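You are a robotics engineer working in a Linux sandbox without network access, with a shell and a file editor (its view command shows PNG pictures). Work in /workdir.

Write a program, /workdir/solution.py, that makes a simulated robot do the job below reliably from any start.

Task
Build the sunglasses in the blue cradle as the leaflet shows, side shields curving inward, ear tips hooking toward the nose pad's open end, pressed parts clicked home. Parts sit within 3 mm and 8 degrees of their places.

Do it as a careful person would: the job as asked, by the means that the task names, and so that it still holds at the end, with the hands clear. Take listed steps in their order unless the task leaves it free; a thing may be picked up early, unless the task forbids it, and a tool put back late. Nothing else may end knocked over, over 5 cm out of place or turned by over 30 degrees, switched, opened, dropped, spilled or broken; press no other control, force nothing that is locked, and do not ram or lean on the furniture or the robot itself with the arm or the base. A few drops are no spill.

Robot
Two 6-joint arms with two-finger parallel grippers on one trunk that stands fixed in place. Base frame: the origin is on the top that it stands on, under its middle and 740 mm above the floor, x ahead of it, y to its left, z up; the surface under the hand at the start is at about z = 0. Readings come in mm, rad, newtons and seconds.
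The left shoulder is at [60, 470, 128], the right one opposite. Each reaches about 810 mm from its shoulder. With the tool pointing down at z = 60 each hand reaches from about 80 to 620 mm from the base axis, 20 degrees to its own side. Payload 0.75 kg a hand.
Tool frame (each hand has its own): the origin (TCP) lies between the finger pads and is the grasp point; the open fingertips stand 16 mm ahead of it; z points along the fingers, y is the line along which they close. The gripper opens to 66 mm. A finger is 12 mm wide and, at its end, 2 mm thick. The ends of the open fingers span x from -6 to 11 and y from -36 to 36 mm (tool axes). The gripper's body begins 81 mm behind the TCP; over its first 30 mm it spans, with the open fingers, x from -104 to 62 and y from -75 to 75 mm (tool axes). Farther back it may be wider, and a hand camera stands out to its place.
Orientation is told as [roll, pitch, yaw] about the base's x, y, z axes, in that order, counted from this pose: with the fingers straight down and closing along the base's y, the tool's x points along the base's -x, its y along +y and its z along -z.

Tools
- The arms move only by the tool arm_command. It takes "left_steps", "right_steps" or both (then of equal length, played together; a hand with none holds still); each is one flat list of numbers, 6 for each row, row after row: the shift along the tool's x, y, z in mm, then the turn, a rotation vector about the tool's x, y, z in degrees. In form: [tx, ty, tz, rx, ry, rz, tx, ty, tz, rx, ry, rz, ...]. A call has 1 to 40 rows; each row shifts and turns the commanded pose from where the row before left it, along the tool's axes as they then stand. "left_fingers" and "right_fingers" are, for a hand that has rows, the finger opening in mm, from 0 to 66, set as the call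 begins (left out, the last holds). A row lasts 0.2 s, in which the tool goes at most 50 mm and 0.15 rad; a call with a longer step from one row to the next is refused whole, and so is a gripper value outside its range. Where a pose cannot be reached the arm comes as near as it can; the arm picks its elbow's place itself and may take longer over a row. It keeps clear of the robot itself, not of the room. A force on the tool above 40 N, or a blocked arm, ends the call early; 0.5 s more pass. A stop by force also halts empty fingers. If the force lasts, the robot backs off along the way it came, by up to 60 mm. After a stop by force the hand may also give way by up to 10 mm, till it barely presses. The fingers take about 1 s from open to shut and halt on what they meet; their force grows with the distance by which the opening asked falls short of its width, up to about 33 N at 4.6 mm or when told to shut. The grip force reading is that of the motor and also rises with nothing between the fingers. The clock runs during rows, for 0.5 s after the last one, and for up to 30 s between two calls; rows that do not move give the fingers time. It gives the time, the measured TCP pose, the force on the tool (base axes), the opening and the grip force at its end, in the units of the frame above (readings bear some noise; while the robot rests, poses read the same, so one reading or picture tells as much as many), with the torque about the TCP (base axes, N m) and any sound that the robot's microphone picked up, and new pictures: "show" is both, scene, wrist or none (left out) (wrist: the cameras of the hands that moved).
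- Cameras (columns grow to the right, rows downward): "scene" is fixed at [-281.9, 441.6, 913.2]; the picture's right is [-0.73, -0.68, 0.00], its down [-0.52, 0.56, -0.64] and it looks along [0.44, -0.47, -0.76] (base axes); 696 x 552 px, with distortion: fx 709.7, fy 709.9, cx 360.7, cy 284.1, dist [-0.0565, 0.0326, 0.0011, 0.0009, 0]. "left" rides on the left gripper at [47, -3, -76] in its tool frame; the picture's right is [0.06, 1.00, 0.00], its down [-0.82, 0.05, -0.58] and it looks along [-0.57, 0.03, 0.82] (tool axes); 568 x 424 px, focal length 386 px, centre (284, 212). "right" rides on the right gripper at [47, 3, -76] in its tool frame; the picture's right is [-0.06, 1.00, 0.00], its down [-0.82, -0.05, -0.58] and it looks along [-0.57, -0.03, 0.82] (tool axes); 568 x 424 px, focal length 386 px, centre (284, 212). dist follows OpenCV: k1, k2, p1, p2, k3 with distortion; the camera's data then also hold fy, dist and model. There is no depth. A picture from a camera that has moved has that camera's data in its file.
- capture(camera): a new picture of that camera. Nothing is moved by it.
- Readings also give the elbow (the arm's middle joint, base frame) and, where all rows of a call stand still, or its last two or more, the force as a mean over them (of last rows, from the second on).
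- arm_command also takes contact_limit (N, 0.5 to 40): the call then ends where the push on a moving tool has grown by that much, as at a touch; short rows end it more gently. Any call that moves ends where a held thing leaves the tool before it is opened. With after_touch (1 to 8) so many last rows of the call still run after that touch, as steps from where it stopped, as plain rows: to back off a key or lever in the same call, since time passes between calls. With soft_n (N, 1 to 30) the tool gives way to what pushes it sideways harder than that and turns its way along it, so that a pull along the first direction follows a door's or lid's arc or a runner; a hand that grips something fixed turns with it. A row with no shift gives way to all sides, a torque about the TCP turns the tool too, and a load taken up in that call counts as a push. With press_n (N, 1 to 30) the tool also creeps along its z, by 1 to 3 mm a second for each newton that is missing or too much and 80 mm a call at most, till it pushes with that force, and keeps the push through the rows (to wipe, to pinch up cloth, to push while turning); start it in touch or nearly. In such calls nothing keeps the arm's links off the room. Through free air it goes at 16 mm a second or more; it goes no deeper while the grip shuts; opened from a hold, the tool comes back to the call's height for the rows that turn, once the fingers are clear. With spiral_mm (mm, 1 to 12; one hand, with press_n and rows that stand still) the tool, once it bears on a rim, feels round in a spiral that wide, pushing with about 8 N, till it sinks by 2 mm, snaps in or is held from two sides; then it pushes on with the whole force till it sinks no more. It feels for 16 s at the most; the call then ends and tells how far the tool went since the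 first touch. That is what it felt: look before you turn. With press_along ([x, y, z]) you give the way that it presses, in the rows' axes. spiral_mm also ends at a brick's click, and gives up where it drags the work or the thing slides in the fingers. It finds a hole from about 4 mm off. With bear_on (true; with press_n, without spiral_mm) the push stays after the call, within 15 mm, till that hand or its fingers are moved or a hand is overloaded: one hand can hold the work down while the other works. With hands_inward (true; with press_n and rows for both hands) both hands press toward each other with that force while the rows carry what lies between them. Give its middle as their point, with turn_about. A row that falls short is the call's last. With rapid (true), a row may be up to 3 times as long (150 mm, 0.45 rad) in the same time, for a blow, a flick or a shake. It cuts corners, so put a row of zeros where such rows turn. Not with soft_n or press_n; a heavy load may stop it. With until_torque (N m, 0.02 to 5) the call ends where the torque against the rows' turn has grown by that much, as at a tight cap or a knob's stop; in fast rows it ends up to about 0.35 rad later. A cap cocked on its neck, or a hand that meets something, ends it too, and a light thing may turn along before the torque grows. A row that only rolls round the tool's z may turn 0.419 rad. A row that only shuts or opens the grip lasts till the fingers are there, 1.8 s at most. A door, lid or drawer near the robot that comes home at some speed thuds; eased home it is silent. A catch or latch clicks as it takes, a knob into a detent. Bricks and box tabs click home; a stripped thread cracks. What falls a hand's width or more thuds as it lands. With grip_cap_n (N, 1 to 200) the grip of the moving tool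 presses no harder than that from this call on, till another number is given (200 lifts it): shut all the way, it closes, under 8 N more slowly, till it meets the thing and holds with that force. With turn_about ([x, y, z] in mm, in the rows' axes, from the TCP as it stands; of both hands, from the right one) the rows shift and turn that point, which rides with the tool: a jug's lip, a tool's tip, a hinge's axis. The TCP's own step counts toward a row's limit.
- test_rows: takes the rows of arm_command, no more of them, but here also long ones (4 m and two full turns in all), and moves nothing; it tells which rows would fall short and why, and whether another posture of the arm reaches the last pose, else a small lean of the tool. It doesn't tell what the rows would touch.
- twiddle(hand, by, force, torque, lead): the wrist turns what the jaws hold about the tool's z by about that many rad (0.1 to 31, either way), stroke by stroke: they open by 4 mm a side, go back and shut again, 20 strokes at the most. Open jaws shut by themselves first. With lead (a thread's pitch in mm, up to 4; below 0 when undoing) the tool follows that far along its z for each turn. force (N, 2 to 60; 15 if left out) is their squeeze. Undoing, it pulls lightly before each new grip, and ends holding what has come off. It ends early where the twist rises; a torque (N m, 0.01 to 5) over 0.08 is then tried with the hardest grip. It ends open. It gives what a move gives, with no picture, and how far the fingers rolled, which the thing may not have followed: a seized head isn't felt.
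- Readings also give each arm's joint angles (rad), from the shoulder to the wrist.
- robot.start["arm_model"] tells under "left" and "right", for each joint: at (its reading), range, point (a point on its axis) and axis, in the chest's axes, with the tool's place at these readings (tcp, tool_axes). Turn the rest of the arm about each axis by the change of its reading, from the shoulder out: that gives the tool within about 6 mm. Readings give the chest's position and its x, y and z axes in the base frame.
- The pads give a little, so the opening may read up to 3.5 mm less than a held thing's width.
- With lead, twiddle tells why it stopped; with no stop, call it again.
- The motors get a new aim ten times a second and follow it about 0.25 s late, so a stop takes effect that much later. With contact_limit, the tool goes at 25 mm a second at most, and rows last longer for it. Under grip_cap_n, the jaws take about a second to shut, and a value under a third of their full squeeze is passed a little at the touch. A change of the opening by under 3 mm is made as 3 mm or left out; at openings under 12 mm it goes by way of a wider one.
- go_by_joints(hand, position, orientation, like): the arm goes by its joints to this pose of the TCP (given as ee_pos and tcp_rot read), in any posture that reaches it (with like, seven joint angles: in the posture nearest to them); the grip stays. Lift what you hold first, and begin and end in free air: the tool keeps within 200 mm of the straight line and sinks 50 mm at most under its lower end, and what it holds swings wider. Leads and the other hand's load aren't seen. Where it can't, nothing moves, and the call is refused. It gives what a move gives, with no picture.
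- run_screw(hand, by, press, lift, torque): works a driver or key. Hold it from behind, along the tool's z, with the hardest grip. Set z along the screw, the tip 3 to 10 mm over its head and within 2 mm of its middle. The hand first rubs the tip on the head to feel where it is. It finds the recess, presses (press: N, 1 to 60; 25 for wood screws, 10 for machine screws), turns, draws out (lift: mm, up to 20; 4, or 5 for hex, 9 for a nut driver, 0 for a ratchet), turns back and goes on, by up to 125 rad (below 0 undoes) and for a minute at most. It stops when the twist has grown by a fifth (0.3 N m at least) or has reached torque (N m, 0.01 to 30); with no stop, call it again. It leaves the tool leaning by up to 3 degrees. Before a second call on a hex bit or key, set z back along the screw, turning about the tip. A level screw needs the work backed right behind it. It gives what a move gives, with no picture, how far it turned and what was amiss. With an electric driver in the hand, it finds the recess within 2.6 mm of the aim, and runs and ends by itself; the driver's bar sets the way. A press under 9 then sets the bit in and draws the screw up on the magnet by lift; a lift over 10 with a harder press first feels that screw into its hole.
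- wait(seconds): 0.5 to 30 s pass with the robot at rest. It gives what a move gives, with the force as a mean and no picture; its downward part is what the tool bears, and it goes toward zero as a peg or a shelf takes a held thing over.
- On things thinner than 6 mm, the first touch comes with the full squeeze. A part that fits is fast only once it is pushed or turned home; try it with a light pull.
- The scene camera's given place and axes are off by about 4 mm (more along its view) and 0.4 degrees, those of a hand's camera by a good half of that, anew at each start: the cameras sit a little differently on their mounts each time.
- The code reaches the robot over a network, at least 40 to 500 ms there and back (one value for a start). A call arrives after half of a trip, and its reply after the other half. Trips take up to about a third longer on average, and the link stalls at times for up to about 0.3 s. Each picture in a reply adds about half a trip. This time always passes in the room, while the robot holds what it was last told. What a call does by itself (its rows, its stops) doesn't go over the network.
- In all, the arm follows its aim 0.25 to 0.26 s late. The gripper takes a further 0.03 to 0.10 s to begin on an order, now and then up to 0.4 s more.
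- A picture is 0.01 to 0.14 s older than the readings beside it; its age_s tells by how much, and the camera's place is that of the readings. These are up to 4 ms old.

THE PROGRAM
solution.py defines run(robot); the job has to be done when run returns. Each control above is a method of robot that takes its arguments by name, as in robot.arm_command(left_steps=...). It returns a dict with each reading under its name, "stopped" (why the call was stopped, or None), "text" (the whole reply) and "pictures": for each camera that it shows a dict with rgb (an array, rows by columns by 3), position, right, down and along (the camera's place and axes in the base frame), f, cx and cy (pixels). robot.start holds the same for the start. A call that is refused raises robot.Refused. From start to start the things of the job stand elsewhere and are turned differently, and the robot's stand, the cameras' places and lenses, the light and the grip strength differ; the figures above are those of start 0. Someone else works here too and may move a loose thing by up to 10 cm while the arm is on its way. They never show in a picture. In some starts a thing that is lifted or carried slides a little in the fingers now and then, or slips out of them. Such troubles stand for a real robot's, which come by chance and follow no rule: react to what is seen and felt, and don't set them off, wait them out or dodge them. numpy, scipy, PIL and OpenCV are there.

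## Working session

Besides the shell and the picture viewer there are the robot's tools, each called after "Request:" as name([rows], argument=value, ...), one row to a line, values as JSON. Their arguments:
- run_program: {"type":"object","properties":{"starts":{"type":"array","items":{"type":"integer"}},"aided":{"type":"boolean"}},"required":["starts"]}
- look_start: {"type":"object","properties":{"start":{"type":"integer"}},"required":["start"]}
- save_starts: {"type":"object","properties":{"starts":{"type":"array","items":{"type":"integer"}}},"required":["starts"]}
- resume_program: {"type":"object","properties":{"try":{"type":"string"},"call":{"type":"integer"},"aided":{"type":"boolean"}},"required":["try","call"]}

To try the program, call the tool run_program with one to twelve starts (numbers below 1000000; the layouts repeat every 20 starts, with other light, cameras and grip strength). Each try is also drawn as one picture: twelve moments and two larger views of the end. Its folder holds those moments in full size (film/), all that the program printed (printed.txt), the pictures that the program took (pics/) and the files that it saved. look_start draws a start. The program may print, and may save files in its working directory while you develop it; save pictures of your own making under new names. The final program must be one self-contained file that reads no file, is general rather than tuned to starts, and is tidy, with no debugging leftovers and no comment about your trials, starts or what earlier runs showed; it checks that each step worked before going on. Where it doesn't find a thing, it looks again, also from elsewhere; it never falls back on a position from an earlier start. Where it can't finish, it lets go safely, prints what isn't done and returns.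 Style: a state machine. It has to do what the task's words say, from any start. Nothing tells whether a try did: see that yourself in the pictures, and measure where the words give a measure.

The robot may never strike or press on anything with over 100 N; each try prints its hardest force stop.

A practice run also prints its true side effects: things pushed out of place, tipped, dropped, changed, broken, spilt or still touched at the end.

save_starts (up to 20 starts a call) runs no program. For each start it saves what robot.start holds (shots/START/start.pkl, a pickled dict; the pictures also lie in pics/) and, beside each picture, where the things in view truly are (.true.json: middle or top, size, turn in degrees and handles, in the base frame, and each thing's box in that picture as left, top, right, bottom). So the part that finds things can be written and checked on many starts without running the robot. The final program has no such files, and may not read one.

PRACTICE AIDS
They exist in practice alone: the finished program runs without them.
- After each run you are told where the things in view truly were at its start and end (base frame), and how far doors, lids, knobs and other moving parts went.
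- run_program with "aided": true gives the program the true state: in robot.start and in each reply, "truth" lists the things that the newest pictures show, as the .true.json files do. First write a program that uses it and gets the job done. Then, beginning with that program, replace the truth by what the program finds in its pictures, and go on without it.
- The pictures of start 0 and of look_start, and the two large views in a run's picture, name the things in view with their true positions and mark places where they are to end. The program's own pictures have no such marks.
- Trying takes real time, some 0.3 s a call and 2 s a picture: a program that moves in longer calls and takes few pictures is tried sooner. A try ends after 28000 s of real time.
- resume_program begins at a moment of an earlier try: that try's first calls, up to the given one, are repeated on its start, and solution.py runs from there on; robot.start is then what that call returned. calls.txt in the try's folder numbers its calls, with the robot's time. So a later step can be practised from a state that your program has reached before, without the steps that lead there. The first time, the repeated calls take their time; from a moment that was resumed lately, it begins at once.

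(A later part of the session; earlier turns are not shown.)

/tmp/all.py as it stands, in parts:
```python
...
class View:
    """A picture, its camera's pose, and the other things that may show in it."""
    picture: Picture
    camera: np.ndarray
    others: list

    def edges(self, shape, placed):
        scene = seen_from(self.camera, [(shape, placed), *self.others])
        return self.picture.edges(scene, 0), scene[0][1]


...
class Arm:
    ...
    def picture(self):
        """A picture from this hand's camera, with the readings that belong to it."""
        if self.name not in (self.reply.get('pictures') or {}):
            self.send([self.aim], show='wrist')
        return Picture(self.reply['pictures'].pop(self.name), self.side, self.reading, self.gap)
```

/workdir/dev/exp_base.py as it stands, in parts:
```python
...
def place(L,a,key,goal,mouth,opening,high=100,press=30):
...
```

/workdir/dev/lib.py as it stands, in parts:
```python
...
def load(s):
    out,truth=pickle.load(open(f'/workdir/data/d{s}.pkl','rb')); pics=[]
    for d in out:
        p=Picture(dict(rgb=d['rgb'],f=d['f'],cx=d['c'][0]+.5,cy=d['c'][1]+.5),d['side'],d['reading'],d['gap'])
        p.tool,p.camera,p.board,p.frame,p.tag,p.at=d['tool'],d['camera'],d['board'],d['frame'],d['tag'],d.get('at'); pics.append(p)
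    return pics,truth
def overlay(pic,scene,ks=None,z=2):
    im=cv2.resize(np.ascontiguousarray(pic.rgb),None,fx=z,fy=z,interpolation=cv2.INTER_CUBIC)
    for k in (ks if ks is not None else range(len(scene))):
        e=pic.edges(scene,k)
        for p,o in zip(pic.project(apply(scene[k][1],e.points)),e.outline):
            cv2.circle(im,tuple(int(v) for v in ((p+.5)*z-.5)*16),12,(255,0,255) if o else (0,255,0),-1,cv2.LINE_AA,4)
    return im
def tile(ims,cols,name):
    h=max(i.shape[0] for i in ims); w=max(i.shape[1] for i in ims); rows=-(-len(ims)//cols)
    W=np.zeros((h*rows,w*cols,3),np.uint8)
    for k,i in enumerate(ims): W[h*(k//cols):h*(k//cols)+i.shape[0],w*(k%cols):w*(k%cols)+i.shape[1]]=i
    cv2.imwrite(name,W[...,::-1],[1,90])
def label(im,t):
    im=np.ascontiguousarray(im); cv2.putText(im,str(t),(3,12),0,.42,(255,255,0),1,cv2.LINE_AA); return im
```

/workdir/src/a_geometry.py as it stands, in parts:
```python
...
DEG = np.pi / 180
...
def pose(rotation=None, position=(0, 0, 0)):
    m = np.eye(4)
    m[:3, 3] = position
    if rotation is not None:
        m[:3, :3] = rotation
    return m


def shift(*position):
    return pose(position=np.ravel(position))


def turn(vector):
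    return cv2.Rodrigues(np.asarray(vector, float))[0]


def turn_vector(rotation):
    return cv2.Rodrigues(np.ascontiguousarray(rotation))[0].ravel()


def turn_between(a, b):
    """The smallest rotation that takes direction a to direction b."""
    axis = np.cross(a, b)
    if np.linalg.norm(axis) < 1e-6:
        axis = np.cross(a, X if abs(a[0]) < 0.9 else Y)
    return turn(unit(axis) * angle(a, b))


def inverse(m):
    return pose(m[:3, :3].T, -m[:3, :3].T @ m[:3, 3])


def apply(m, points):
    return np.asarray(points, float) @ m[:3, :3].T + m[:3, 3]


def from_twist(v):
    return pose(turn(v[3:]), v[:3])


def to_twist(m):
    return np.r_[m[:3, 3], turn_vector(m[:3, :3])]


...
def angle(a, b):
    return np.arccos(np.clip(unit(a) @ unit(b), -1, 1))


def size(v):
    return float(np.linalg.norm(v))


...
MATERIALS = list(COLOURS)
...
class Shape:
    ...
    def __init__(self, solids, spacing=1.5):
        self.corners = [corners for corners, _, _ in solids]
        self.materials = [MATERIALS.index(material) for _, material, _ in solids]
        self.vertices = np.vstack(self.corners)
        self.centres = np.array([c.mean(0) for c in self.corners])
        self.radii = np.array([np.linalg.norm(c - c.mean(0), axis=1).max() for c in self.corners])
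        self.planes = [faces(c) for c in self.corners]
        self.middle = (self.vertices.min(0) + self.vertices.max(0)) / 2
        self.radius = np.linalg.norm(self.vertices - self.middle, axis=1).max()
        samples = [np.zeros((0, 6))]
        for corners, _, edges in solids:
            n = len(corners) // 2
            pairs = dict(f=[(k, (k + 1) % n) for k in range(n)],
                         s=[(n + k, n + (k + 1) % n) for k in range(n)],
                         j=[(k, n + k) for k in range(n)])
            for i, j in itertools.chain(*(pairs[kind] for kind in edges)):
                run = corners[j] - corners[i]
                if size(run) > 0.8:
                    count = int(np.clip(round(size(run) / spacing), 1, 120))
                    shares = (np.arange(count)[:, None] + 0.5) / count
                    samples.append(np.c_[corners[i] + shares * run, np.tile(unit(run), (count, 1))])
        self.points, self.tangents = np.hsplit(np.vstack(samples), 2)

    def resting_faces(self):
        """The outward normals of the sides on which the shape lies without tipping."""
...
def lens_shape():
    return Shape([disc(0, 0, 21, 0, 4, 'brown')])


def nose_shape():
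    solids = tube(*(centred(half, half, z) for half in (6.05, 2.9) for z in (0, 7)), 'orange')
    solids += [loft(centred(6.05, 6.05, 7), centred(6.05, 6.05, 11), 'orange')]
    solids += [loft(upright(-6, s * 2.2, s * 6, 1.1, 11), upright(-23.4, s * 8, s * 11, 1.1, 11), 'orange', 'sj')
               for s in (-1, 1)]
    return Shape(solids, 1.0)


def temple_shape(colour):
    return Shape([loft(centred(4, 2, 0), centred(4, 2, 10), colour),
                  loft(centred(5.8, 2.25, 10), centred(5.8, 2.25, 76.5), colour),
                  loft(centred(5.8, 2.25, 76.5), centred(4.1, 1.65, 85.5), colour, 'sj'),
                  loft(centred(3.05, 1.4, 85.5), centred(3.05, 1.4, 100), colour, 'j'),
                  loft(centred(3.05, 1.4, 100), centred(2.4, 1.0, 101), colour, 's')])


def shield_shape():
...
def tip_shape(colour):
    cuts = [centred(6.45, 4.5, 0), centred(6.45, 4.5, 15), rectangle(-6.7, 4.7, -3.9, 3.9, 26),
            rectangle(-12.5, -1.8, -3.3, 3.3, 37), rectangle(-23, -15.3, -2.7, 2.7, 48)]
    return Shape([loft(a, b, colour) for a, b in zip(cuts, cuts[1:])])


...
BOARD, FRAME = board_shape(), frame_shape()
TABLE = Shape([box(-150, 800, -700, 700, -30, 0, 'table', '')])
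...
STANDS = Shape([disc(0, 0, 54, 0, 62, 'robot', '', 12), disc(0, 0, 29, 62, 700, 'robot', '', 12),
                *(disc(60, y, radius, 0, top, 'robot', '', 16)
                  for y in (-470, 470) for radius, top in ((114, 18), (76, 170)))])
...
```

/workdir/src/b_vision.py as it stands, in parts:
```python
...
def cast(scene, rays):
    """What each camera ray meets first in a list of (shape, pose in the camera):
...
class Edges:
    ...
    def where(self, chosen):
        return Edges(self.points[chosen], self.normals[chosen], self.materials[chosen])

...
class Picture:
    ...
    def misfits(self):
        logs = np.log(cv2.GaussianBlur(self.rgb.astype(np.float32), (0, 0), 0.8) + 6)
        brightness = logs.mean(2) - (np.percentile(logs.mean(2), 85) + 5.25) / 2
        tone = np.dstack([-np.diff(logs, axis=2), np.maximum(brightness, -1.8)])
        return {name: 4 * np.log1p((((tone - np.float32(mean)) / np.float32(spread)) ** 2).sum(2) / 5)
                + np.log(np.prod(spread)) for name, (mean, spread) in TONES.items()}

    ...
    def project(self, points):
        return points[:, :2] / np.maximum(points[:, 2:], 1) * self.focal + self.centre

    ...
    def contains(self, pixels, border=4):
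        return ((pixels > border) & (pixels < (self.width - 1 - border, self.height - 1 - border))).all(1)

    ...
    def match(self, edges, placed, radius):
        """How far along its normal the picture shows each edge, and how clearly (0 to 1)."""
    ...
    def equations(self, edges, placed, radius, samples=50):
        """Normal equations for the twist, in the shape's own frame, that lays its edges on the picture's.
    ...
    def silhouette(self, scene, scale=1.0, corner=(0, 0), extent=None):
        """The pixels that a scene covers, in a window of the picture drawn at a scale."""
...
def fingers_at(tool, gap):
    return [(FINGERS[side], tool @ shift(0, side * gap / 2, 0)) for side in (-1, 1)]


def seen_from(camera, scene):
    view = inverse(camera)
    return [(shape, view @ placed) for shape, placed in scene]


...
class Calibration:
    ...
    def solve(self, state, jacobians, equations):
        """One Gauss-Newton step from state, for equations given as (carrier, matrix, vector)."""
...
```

View /tmp/a.jpg

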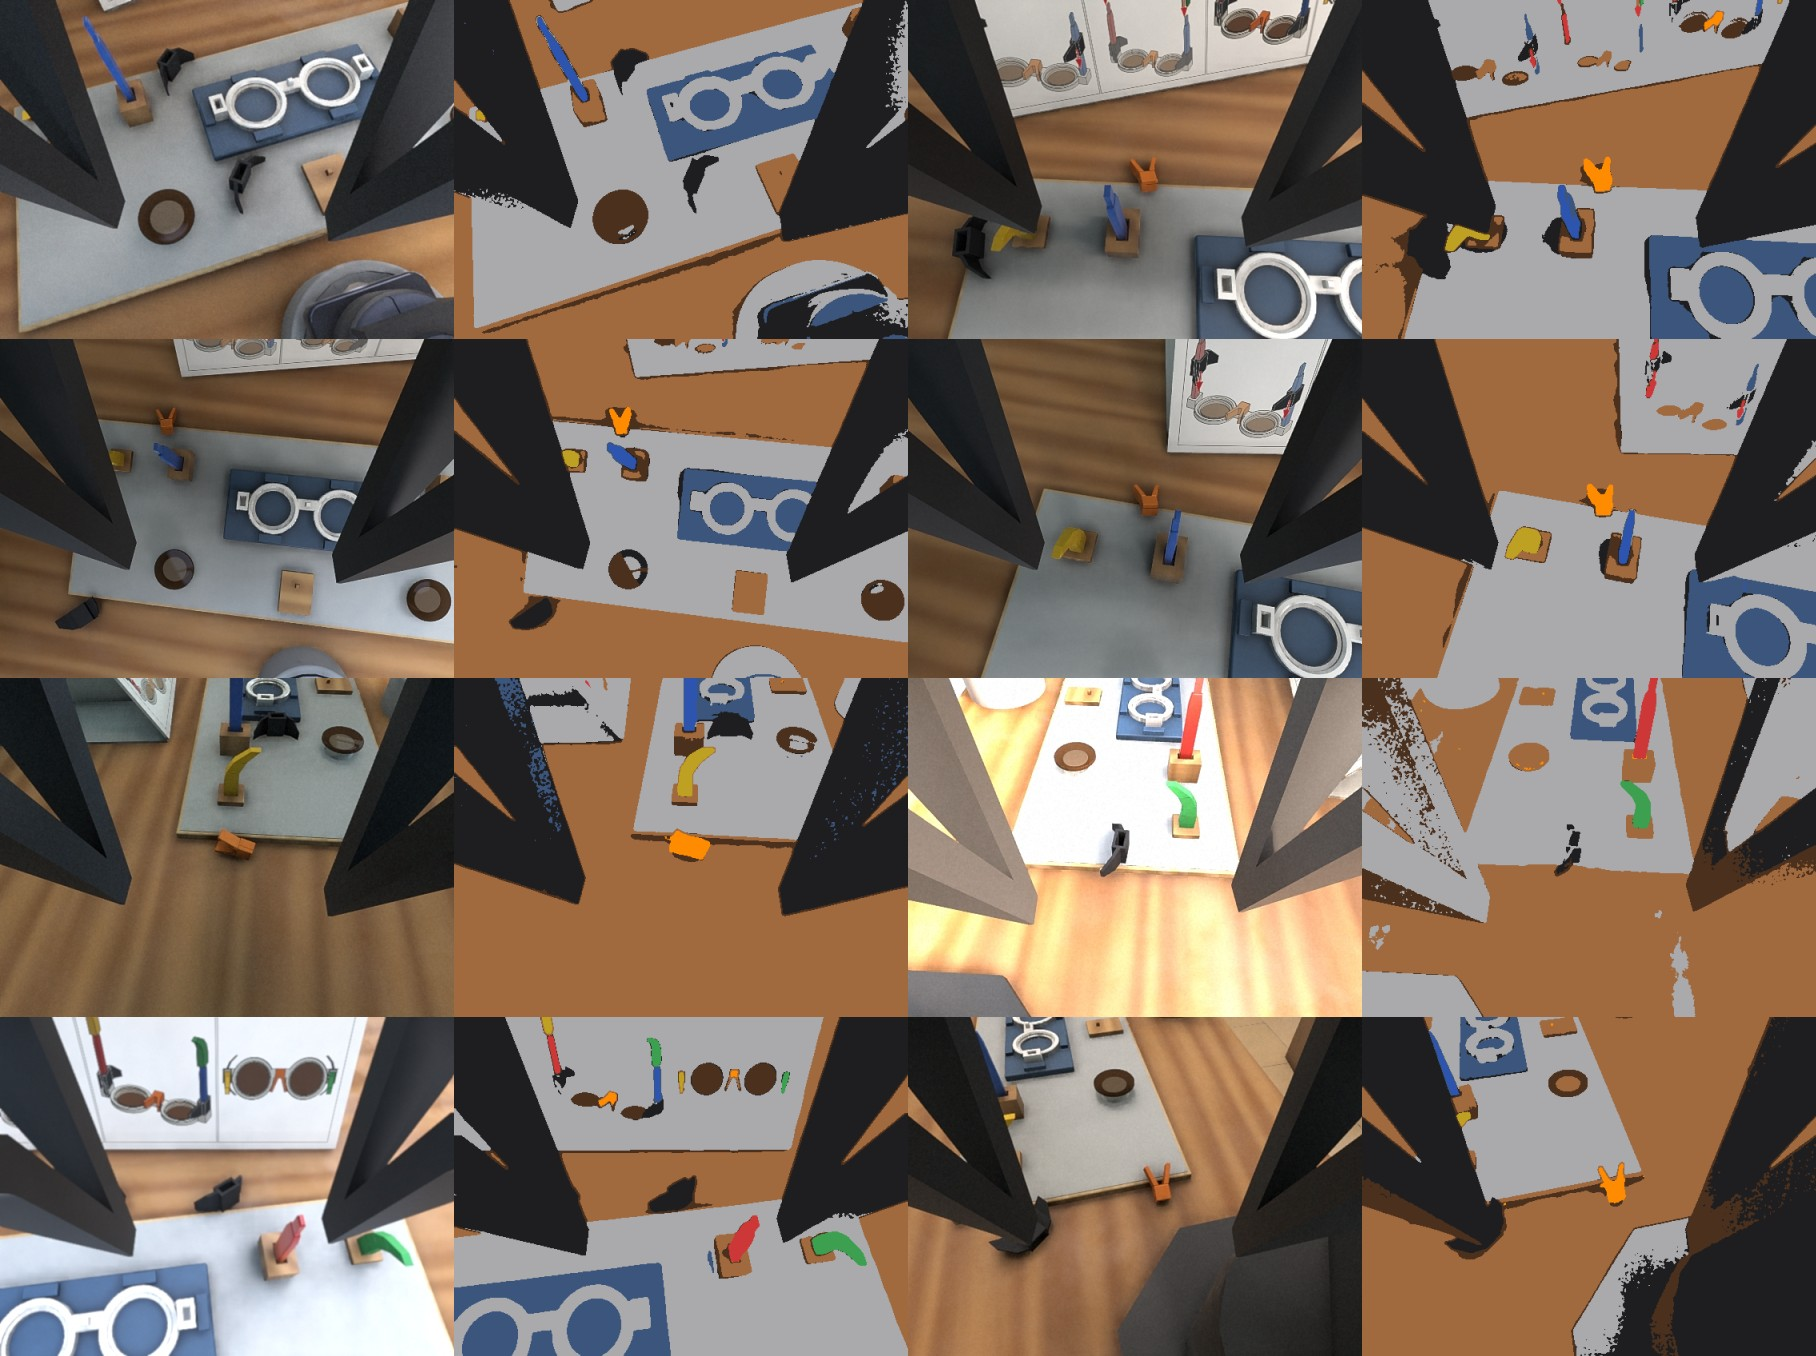

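```bash
cd /workdir; python3 - <<'E'
p='src/b_vision.py'; s=open(p).read()
s=s.replace("logs.mean(2) - (np.percentile(logs.mean(2), 85) + 5.25) / 2","logs.mean(2) - np.percentile(logs.mean(2), 72) - 0.25")
open(p,'w').write(s)
E
cat > src/c_fit.py <<'E'


# ---------------------------------------------------------------- parts in pictures

@dataclass
class View:
    """A picture, its camera's pose, and the other things that may show in it."""
    picture: Picture
    camera: np.ndarray
    others: list

    def edges(self, shape, placed):
        scene = seen_from(self.camera, [(shape, placed), *self.others])
        return self.picture.edges(scene, 0), scene[0][1]

    def behind(self, pixels):
        """The depth, the point and the material of the other things at these pixels."""
        rays = self.picture.rays(pixels)
        depth, _, material, _ = cast(seen_from(self.camera, self.others), rays)
        return depth, apply(self.camera, rays * depth[:, None]), material


def look_alike(materials, material):
    """Which of the materials may pass for the given one in a picture."""
    names = (material, 'robot') if material == 'black' else (material,)
    return np.isin(materials, [MATERIALS.index(name) for name in names])


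class Evidence:
    """What the colours of a view say for and against a shape's silhouette, round about a pose."""

    def __init__(self, view, shape, placed, slack):
        picture, self.shape, self.view = view.picture, shape, inverse(view.camera)
        self.picture, points = picture, apply(self.view @ placed, shape.vertices)
        pixels, depth = picture.project(points), max(points[:, 2].mean(), 30)
        limit, margin = (picture.width, picture.height), slack * picture.focal / depth
        self.corner = np.clip(pixels.min(0) - margin, 0, np.subtract(limit, 4)).astype(int)
        far = np.clip(pixels.max(0) + margin, self.corner + 4, limit).astype(int)
        step = 1 + int(np.prod(far - self.corner) > 150 ** 2)
        extent = (far - self.corner) // step
        far, self.scale = self.corner + extent * step, 1 / step
        likeness = picture.likeness(shape.material)[self.corner[1]:far[1], self.corner[0]:far[0]]
        self.weights = cv2.resize(likeness, tuple(extent), interpolation=cv2.INTER_AREA)
        u, v = np.meshgrid(*(np.arange(n) for n in extent))
        met, spots, materials = view.behind((np.c_[u.ravel(), v.ravel()] + 0.5) * step - 0.5 + self.corner)
        nearer = (met < points[:, 2].max()) & (spots[:, 2] > apply(placed, shape.vertices)[:, 2].min() + 3)
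        hidden, alike = (cv2.dilate(mask.reshape(u.shape).astype(np.uint8), np.ones((3, 3))) > 0
                         for mask in (nearer, look_alike(materials, shape.material)))
        self.weights = np.where(alike, 0, np.where(hidden, np.maximum(self.weights, 0), self.weights))
        self.ends = np.cumsum([len(corners) for corners in shape.corners])[:-1]
        outline = cv2.morphologyEx(self.covered(placed), cv2.MORPH_GRADIENT, np.ones((2, 2)))
        self.unit = 6 / max(outline.sum(), 60)

    def covered(self, placed):
        pixels = self.picture.project(apply(self.view @ placed, self.shape.vertices))
        pixels = np.round(((pixels - self.corner + 0.5) * self.scale - 0.5) * 8).astype(np.int32)
        mask = np.zeros(self.weights.shape, np.uint8)
        for solid in np.split(pixels, self.ends):
            cv2.fillConvexPoly(mask, cv2.convexHull(solid), 1, shift=3)
        return mask

    def score(self, placed):
        return self.unit * float(np.vdot(self.weights, self.covered(placed)))

    def filled(self, placed):
        """The share of the silhouette that has the shape's colour, of what can be judged."""
        weights = self.weights[self.covered(placed) > 0]
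        return np.maximum(weights, 0).sum() / max(np.abs(weights).sum(), 10)


def spread_about(spreads, axes=np.eye(4)):
    """The root of the covariance of a twist, from spreads along other axes (their pose in the part)."""
    carry = np.kron(np.eye(2), axes[:3, :3])
    carry[:3, 3:] = np.cross(axes[:3, 3], axes[:3, :3].T).T
    return carry * np.asarray(spreads)


def search(evidence, guess, spread, rounds=14, count=40):
    """The pose near a guess whose silhouettes the colours bear out best, by an evolving sample."""
    def merit(u):
        return sum(e.score(guess @ from_twist(spread @ u)) for e in evidence) - 0.5 * u @ u

    random = np.random.default_rng(0)
    mean, covariance, best = np.zeros(6), np.eye(6), (merit(np.zeros(6)), np.zeros(6))
    ranks = np.log(count // 4 + 0.5) - np.log(np.arange(count // 4) + 1)
    ranks /= ranks.sum()
    for _ in range(rounds):
        samples = mean + random.standard_normal((count, 6)) @ np.linalg.cholesky(covariance).T
        merits = np.array([merit(u) for u in samples])
        order = np.argsort(-merits)[:len(ranks)]
        if merits[order[0]] > best[0]:
            best = merits[order[0]], samples[order[0]]
        steps = samples[order] - mean
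        mean, covariance = mean + ranks @ steps, 0.45 * covariance + 0.55 * (steps.T * ranks) @ steps
    return best[0], guess @ from_twist(spread @ best[1])


def refine(shape, guess, spread, views, start=None, radii=(4, 3, 2, 2, 2)):
    """Fits a shape's edges to the views, held near a guess by its spread."""
    placed, information = guess if start is None else start, np.linalg.inv(spread @ spread.T)
    for radius in radii:
        matrix, vector = information.copy(), -information @ to_twist(inverse(guess) @ placed)
        for view in views:
            edges, seen = view.edges(shape, placed)
            if len(edges.points) > 3:
                more = view.picture.equations(edges, seen, radius)
                matrix, vector = matrix + more[0], vector + more[1]
        placed = placed @ from_twist(np.linalg.solve(matrix, vector))
    return placed


def agreement(shape, placed, views, within=1.0, inner=False):
    """The share of a shape's outline, or of its inner edges, that the views show in its place."""
    agreed = []
    for view in views:
        edges, seen = view.edges(shape, placed)
        agreed += list(view.picture.agreement(edges.where(edges.outline != inner), seen, within))
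    return sum(agreed) / max(len(agreed), 15)


def lying(shape, face, yaw, middle, floor):
    """The pose of a shape that lies on one of its sides."""
    placed = pose(turn(yaw * Z) @ turn_between(face, -Z), middle) @ shift(-shape.middle)
    return shift(0, 0, floor - apply(placed, shape.vertices)[:, 2].min()) @ placed


def recognise(shape, middle, floor, views):
    """Fits a shape that lies somehow near a point. Gives the poses that explain the views, the best first."""
    evidence = [Evidence(view, shape, shift(middle - shape.middle), shape.radius + 6) for view in views]
    spread = spread_about([4, 4, 3, 0.25, 0.25, 0.25], shift(shape.middle))
    starts = []
    for face in shape.resting_faces():
        poses = [lying(shape, face, yaw, middle, floor) for yaw in np.arange(0, 360, 30) * DEG]
        starts += [search(evidence, placed, spread * 0.6, 3, 16) for placed in poses]
    found = []
    for _, start in sorted(starts, key=lambda scored: -scored[0])[:6]:
        start = search(evidence, start, spread, 10, 32)[1]
        placed = refine(shape, start, spread, views)
        merit = (sum(e.score(placed) for e in evidence) / len(views), agreement(shape, placed, views),
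                 agreement(shape, placed, views, inner=True), min(e.filled(placed) for e in evidence))
        found.append((merit, placed))
    return sorted(found, key=lambda scored: -(scored[0][0] / 10 + scored[0][1] + 0.5 * scored[0][2]))
E
python3 - <<'E'
p='/workdir/src/a_geometry.py'; s=open(p).read()
s=s.replace("""        self.vertices = np.vstack(self.corners)
""","""        self.material, self.vertices = solids[0][1], np.vstack(self.corners)
""")
open(p,'w').write(s)
E
cat > dev/t_rec.py <<'E'
import os; os.environ['OMP_NUM_THREADS']=os.environ['OPENBLAS_NUM_THREADS']='1'
exec(open('/workdir/dev/lib.py').read())
cv2.setNumThreads(1); ims=[]; rng=np.random.default_rng(1)
for s in eval(sys.argv[1]):
    pics,truth=load(s); y0=np.mean([t['centre'][1] for t in truth if 'lens' in t['name']])
    close=[p for p in pics if p.at is not None]
    for p,q in zip(close[::2],close[1::2]):
        t=min(truth,key=lambda t:size(t['centre']-p.at)); sh=shield_shape() if 'shield' in t['name'] else nose_shape()
        views=[]
        for x in (p,q):
            B=x.board; sc=[(BOARD,B),(FRAME,x.frame),(TABLE,np.eye(4)),(STANDS,np.eye(4)),*fingers_at(x.tool,x.gap)]
            for sd,(c1,c2) in ((1,('blue','yellow')),(-1,('red','green'))):
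                sc+=[(lens_shape(),B@shift(-75,130*sd,21)),(temple_shape(c1),B@shift(35,135*sd,9)),(tip_shape(c2),B@shift(35,205*sd,15))]
            views.append(View(x,inverse(B)@x.camera,[(a,inverse(B)@b) for a,b in sc]))
        c=p.at-[195,y0,0]; floor=9 if (-120<c[0]<80 and abs(c[1])<250) else 0
        t0=time.time(); found=recognise(sh,c+np.r_[rng.normal(0,2.5,2),0],floor,views); m,P=found[0]
        alt=[f for f in found if size(turn_vector(f[1][:3,:3].T@P[:3,:3]))>.3]
        V=apply(P,sh.vertices)
        print(s,t['name'][-6:],'err',apply(P,sh.middle)-c,'tilt %.0f/%d'%(angle(P[:3,2],Z)/DEG,t['tilt']),'dyaw %.0f'%((np.arctan2(P[1,0],P[0,0])/DEG-t['yaw']-90+180)%360-180),'low %.1f'%V[:,2].min(),np.array(m),np.array(alt[0][0]) if alt else '','%.1fs'%(time.time()-t0),flush=True)
        for v in views:
            sc=seen_from(v.camera,[(sh,P)]+v.others); im=overlay(v.picture,sc,[0]); u=(v.picture.project(apply(sc[0][1],[sh.middle]))[0]*2).astype(int)
            ims.append(label(im[u[1]-90:u[1]+90,u[0]-90:u[0]+90][::-1,::-1],s))
tile(ims,10,sys.argv[2])
E
python3 dev/t_rec.py 'range(10)' /tmp/a.jpg > /tmp/a.txt 2>&1 & python3 dev/t_rec.py 'range(10,20)' /tmp/b.jpg > /tmp/b.txt 2>&1; wait; cat /tmp/a.txt /tmp/b.txt
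```

```text
0 shield err [0.33 0.93 0.32] tilt 2/0 dyaw -0 low 9.0 [12.13  0.92  0.86  0.86] [10.81  0.57  0.72  0.82] 1.2s
0 shield err [-0.59 -0.34 -1.26] tilt 1/0 dyaw -0 low 7.4 [11.57  1.    0.8   0.86] [10.29  0.59  0.61  0.81] 1.1s
0 se pad err [-0.8  -0.88 -1.75] tilt 1/2 dyaw -1 low 6.7 [18.75  0.5   0.92  0.83] [18.79  0.46  0.57  0.83] 1.3s
1 se pad err [ 0.91 -0.17 -2.95] tilt 4/3 dyaw -0 low 5.2 [13.72  0.71  0.93  0.73] [13.54  0.69  0.53  0.71] 1.3s
1 shield err [-0.48 -0.51 -0.69] tilt 1/0 dyaw 0 low 8.1 [12.83  1.    0.87  0.87] [11.34  0.55  0.56  0.81] 1.1s
1 shield err [ 1.22 -0.77  0.17] tilt 1/0 dyaw 1 low 8.9 [11.73  1.    0.89  0.85] [10.13  0.58  0.71  0.81] 1.1s
2 shield err [ 0.71  0.17 -1.22] tilt 3/0 dyaw -0 low 6.7 [8.33 0.9  0.56 0.78] [8.36 0.59 0.33 0.77] 1.1s
2 shield err [-1.48  2.13 -2.87] tilt 120/118 dyaw 180 low -3.5 [10.95  0.81  0.6   0.9 ] [10.34  0.29  0.21  0.95] 1.0s
2 se pad err [ 0.78  2.27 -1.19] tilt 9/2 dyaw -1 low 6.5 [8.22 0.62 0.47 0.64] [5.29 0.6  0.45 0.54] 1.2s
3 shield err [-0.04 -1.76 -2.02] tilt 1/0 dyaw 0 low 6.8 [10.55  0.95  0.9   0.84] [9.54 0.66 0.51 0.82] 1.1s
3 se pad err [-0.63 -0.07 -1.41] tilt 29/28 dyaw 3 low -1.2 [27.24  0.56  0.97  0.94] [27.24  0.53  0.6   0.95] 1.3s
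3 shield err [-0.34  0.26 -0.46] tilt 1/0 dyaw -0 low 8.3 [11.7   0.97  0.86  0.94] [9.75 0.58 0.52 0.84] 1.1s
4 shield err [-1.43  1.83 -1.95] tilt 6/0 dyaw -6 low 5.7 [9.08 0.6  0.47 0.81] [5.89 0.41 0.52 0.61] 1.1s
4 shield err [-0.33 -0.16 -1.1 ] tilt 1/0 dyaw -1 low 7.8 [7.69 1.   0.81 0.74] [6.39 0.67 0.71 0.67] 1.1s
4 se pad err [ 0.76  0.63 -1.38] tilt 4/2 dyaw 1 low 6.9 [3.29 0.67 0.79 0.25] [2.12 0.62 0.33 0.22] 1.4s
5 shield err [ 0.13 -1.36 -2.32] tilt 1/0 dyaw -0 low 6.3 [6.73 0.91 0.93 0.67] [6.68 0.48 0.48 0.64] 1.2s
5 shield err [ 1.57  0.95 -1.85] tilt 3/0 dyaw -2 low 6.4 [5.93 0.83 0.56 0.71] [4.86 0.6  0.56 0.63] 1.2s
5 se pad err [ 0.57  0.44 -0.23] tilt 1/2 dyaw -1 low 8.3 [13.65  0.83  0.98  0.75] [13.32  0.81  0.59  0.75] 1.4s
6 shield err [ 1.82 -2.17 -2.7 ] tilt 90/90 dyaw -90 low -2.9 [19.16  0.9   0.98  0.91] [17.36  0.52  0.61  0.88] 1.2s
6 se pad err [-0.73 -0.88 -1.19] tilt 34/32 dyaw 4 low -1.1 [24.69  0.52  0.99  0.92] [23.67  0.47  0.52  0.92] 1.4s
6 shield err [ 1.32  2.18 -1.33] tilt 87/90 dyaw -8 low -2.1 [4.01 0.61 0.76 0.55] [4.43 0.45 0.14 0.64] 1.1s
7 shield err [ 0.4  -0.88 -1.21] tilt 1/0 dyaw -0 low 7.7 [10.87  0.95  0.76  0.88] [10.12  0.67  0.39  0.85] 1.2s
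7 se pad err [ 0.45 -1.41 -4.23] tilt 19/24 dyaw -2 low -2.6 [17.11  0.5   0.8   0.84] [16.81  0.49  0.46  0.83] 1.3s
7 shield err [ 0.73  1.38 -1.44] tilt 1/0 dyaw 1 low 7.1 [6.02 0.99 0.78 0.74] [5.12 0.72 0.57 0.7 ] 1.2s
8 shield err [ 1.74 -0.3  -0.85] tilt 1/0 dyaw 0 low 8.0 [5.81 0.84 0.77 0.72] [4.94 0.56 0.49 0.67] 1.2s
8 shield err [ 0.11  0.61 -0.04] tilt 0/0 dyaw -0 low 8.8 [13.68  0.89  0.88  0.92] [12.99  0.47  0.58  0.89] 1.2s
8 se pad err [-0.45 -2.24 -1.76] tilt 91/90 dyaw 90 low -1.5 [27.64  0.28  0.84  0.96] [27.66  0.3   0.79  0.97] 1.4s
9 se pad err [-0.78  0.1  -0.82] tilt 2/2 dyaw -0 low 7.8 [5.71 0.62 0.88 0.48] [5.51 0.54 0.4  0.49] 1.4s
9 shield err [ 0.02  0.35 -2.77] tilt 93/90 dyaw -42 low -3.4 [27.08  0.89  0.79  0.86] [26.29  0.6   0.24  0.88] 1.3s
9 shield err [-0.06  0.22 -2.05] tilt 17/18 dyaw -1 low -1.8 [12.78  0.96  0.64  0.83] [11.33  0.5   0.46  0.8 ] 1.2s
10 shield err [ 0.39 -0.66 -0.02] tilt 1/0 dyaw 0 low 8.8 [11.52  1.    0.92  0.88] [9.84 0.72 0.86 0.82] 1.2s
10 shield err [ 0.26 -0.03 -1.58] tilt 2/0 dyaw 1 low 6.7 [11.26  0.93  0.9   0.86] [10.65  0.4   0.57  0.83] 1.2s
10 se pad err [-0.47 -1.6  -0.84] tilt 0/2 dyaw 1 low 7.6 [13.65  0.71  0.92  0.77] [14.22  0.7   0.46  0.79] 1.3s
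11 shield err [ 0.64 -0.8   0.  ] tilt 0/0 dyaw 0 low 9.0 [10.67  1.    0.86  0.88] [9.22 0.66 0.66 0.8 ] 1.1s
11 se pad err [-0.36 -0.26 -0.37] tilt 173/2 dyaw -0 low 6.2 [13.14  0.81  0.19  0.77] [11.46  0.59  0.31  0.71] 1.3s
11 shield err [ 0.54 -0.06 -1.16] tilt 0/0 dyaw 1 low 7.6 [12.71  1.    0.76  0.89] [10.96  0.56  0.67  0.81] 1.1s
12 shield err [ 1.01  0.37 -1.5 ] tilt 2/0 dyaw -1 low 6.8 [11.86  0.82  0.74  0.85] [11.26  0.58  0.59  0.86] 1.1s
12 se pad err [0.58 0.33 0.81] tilt 2/2 dyaw -1 low 9.3 [12.71  0.8   1.    0.73] [12.92  0.78  0.52  0.73] 1.3s
12 shield err [ 0.3   1.84 -1.64] tilt 1/0 dyaw -0 low 7.2 [6.38 0.99 0.78 0.68] [6.31 0.52 0.39 0.69] 1.1s
13 shield err [ 0.8  -0.99 -1.35] tilt 2/0 dyaw -1 low 6.9 [8.64 0.72 0.5  0.77] [7.62 0.51 0.38 0.74] 1.1s
13 se pad err [-1.05 -1.01 -0.75] tilt 3/2 dyaw 1 low 7.6 [17.02  0.78  0.98  0.84] [16.93  0.73  0.5   0.84] 1.3s
13 shield err [-0.61  0.21 -1.31] tilt 1/0 dyaw 0 low 7.5 [14.58  0.96  0.77  0.86] [13.18  0.51  0.61  0.83] 1.1s
14 shield err [-0.83 -1.09 -1.08] tilt 26/0 dyaw 0 low 3.2 [0.74 0.6  0.49 0.55] [1.23 0.44 0.39 0.59] 1.0s
14 shield err [ 0.45  1.17 -1.86] tilt 1/0 dyaw 0 low 7.0 [7.97 0.96 0.87 0.71] [8.41 0.47 0.5  0.77] 1.1s
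14 se pad err [-0.49 -0.57 -0.33] tilt 3/2 dyaw 0 low 8.3 [1.89 0.78 1.   0.37] [2.   0.78 0.65 0.37] 1.4s
15 shield err [ 1.07  0.06 -0.63] tilt 0/0 dyaw 0 low 8.3 [9.59 0.99 0.78 0.8 ] [8.49 0.68 0.56 0.77] 1.2s
15 se pad err [-0.04 -0.31 -1.05] tilt 2/2 dyaw -0 low 7.6 [23.87  0.52  0.94  0.9 ] [23.64  0.49  0.57  0.91] 1.4s
15 shield err [ 0.92  0.69 -1.69] tilt 20/20 dyaw 1 low -2.6 [4.65 0.83 0.73 0.53] [3.66 0.53 0.58 0.48] 1.1s
16 se pad err [0.68 0.02 0.45] tilt 3/2 dyaw 0 low 9.1 [10.06  0.84  0.98  0.68] [10.58  0.83  0.6   0.7 ] 1.4s
16 shield err [-0.54  0.31 -2.71] tilt 92/90 dyaw 179 low -3.1 [17.08  0.94  0.78  0.85] [16.81  0.51  0.45  0.88] 1.2s
16 shield err [ 0.65  1.3  -2.92] tilt 2/0 dyaw -1 low 5.7 [7.59 0.98 0.69 0.74] [6.4  0.68 0.67 0.69] 1.2s
17 shield err [-0.71 -2.11 -1.33] tilt 92/90 dyaw -179 low -2.3 [10.85  0.61  0.65  0.78] [11.46  0.3   0.33  0.84] 1.2s
17 shield err [-0.93  0.27 -2.24] tilt 4/0 dyaw -3 low 5.3 [7.66 0.72 0.47 0.75] [6.61 0.46 0.59 0.72] 1.2s
17 se pad err [-0.21 -0.64 -0.62] tilt 3/2 dyaw 1 low 7.7 [15.79  0.58  0.95  0.83] [15.57  0.6   0.52  0.82] 1.4s
18 shield err [ 0.93 -1.31 -2.05] tilt 2/0 dyaw 0 low 6.1 [8.69 0.97 0.64 0.79] [7.75 0.74 0.64 0.75] 1.2s
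18 se pad err [-0.06  0.11  0.15] tilt 129/39 dyaw -22 low -1.0 [20.94  0.54  0.31  0.9 ] [18.09  0.39  0.42  0.83] 1.4s
18 shield err [ 1.16  0.51 -0.21] tilt 15/16 dyaw -1 low 0.5 [6.25 0.77 0.69 0.68] [5.28 0.54 0.55 0.62] 1.2s
19 shield err [ 0.84 -1.49 -2.2 ] tilt 90/90 dyaw -68 low -2.2 [9.2  0.89 0.92 0.75] [9.92 0.39 0.39 0.8 ] 1.2s
19 se pad err [ 1.01 -0.8  -0.03] tilt 28/28 dyaw -1 low 0.2 [20.62  0.48  0.72  0.86] [20.52  0.44  0.5   0.86] 1.4s
19 shield err [ 1.18 -0.36  0.08] tilt 1/0 dyaw 0 low 8.8 [12.54  0.97  0.84  0.86] [10.18  0.69  0.65  0.75] 1.3s
```

View /tmp/a.jpg

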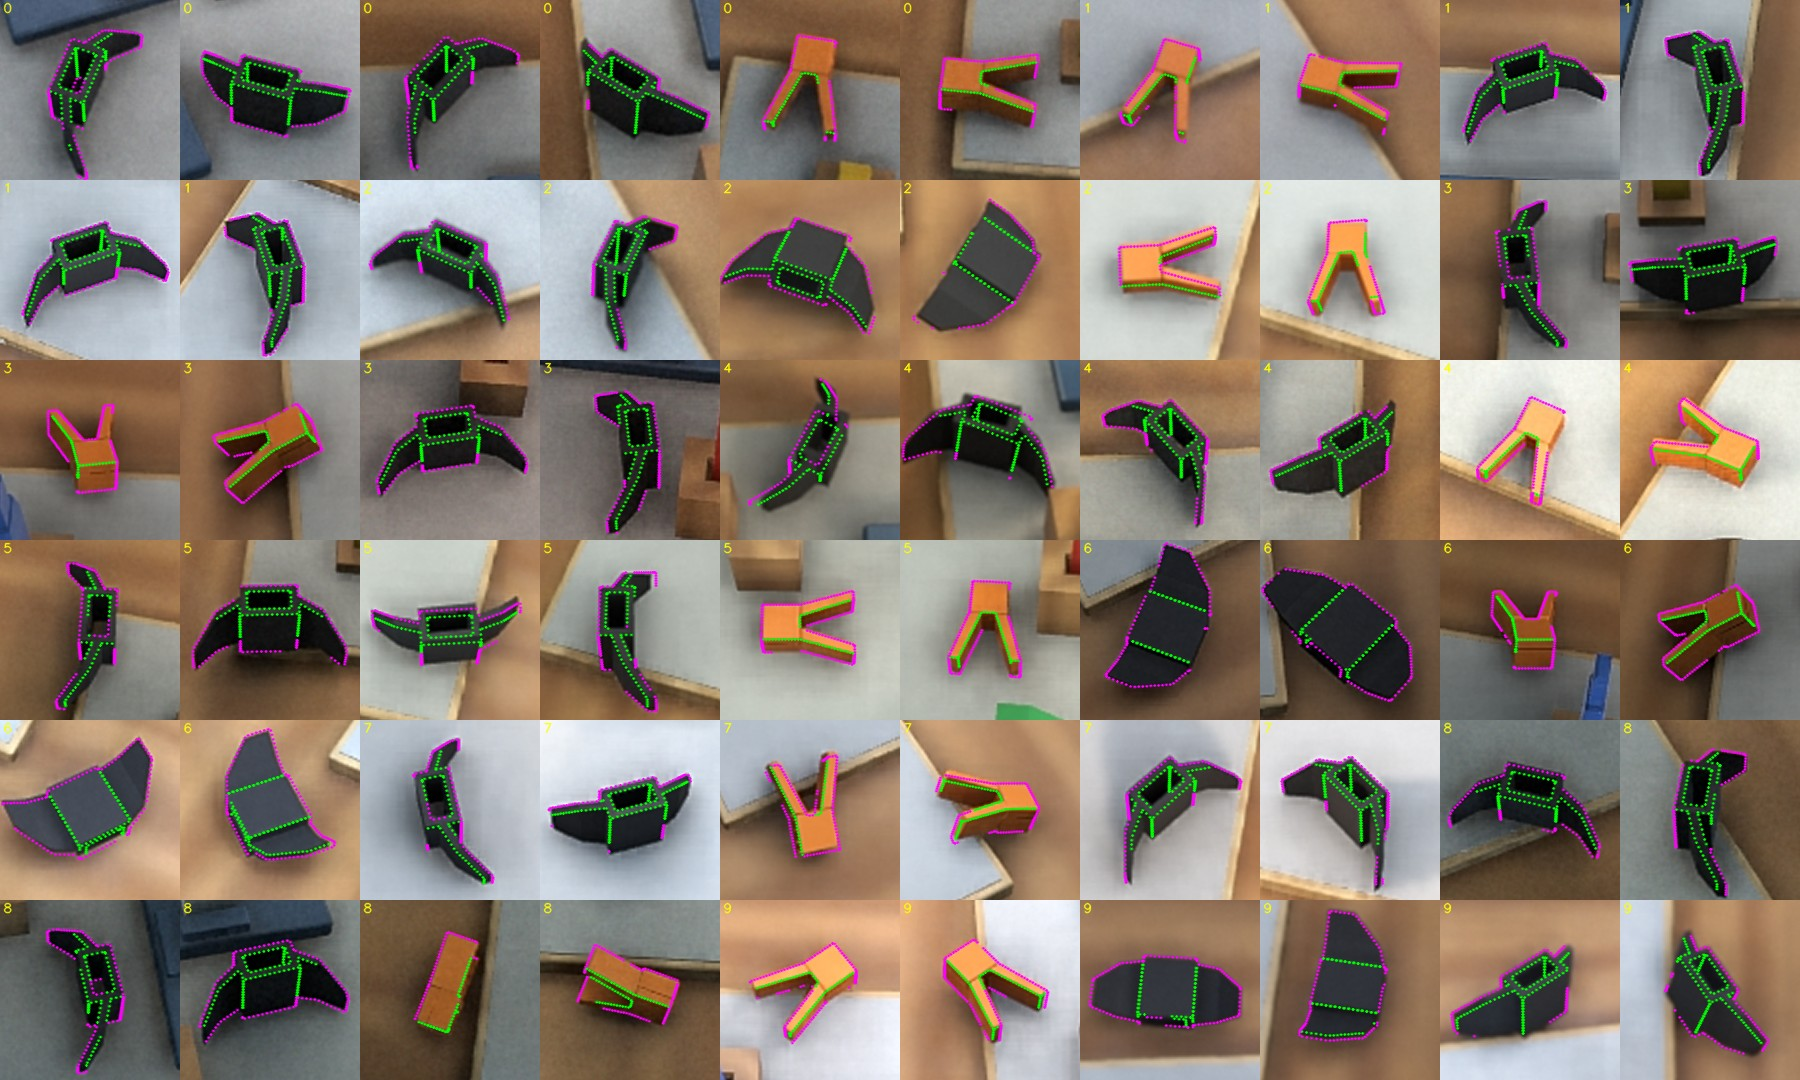

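```bash
cd /workdir; cat > dev/t_board.py <<'E'
import os; os.environ['OMP_NUM_THREADS']=os.environ['OPENBLAS_NUM_THREADS']='1'
exec(open('/workdir/dev/lib.py').read())
# residuals of each group of board edges, with the camera fitted to frame + cradle + blocks only
res={}; ims=[]
for s in range(20):
    pics,truth=load(s)
    for p in pics:
        B=p.board; sc=[(BOARD,B),(FRAME,p.frame),(TABLE,np.eye(4)),(STANDS,np.eye(4)),*fingers_at(p.tool,p.gap)]
        for sd,(c1,c2) in ((1,('blue','yellow')),(-1,('red','green'))):
            sc+=[(lens_shape(),B@shift(-75,130*sd,21)),(temple_shape(c1),B@shift(35,135*sd,9)),(tip_shape(c2),B@shift(35,205*sd,15))]
        sc=seen_from(p.camera,sc); e=p.edges(sc,0); e=e.where(e.outline); off,cl=p.match(e,sc[0][1],3)
        P=e.points; cam=(inverse(B)@p.camera)[:3,3]
        for name,m,d in (('x+',P[:,0]>77.9,X),('x-',P[:,0]<-117.9,-X),('y+',P[:,1]>247.9,Y),('y-',P[:,1]<-247.9,-Y)):
            m=m&(cl>.3)
            if m.sum()>15:
                g=((p.project(apply(sc[0][1],P[m]+d))-p.project(apply(sc[0][1],P[m])))*e.normals[m]).sum(1)
                res.setdefault(name,[]).append((np.median(off[m]/g),((cam-P[m].mean(0))@d)/cam[2]))
        if s in(0,5,11,16) and p.tag[-1]=='1' and p.at is not None and len(ims)<8:
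            for c in ((80,250,9),(80,-250,9),(-120,250,9),(-120,-250,9)):
                u=p.project(apply(sc[0][1],[c]))[0]
                if p.contains(u[None],30)[0] and not p.silhouette(sc[4:6])[int(u[1]),int(u[0])]:
                    im=overlay(p,sc,[0],6); u=(u*6).astype(int); ims.append(im[u[1]-170:u[1]+170,u[0]-170:u[0]+170])
for k,v in res.items(): v=np.array(v); print(k,len(v),'mean %.2f sd %.2f'%(v[:,0].mean(),v[:,0].std()),'slope',np.polyfit(v[:,1],v[:,0],1))
tile(ims[:8],4,'/tmp/a.jpg')
E
python3 dev/t_board.py
```

```text
x+ 146 mean 0.34 sd 0.38 slope [1.82 0.78]
x- 124 mean 0.12 sd 0.29 slope [0.76 0.3 ]
y+ 63 mean -0.00 sd 0.15 slope [0.3  0.03]
y- 46 mean 0.10 sd 0.24 slope [0.47 0.14]
```

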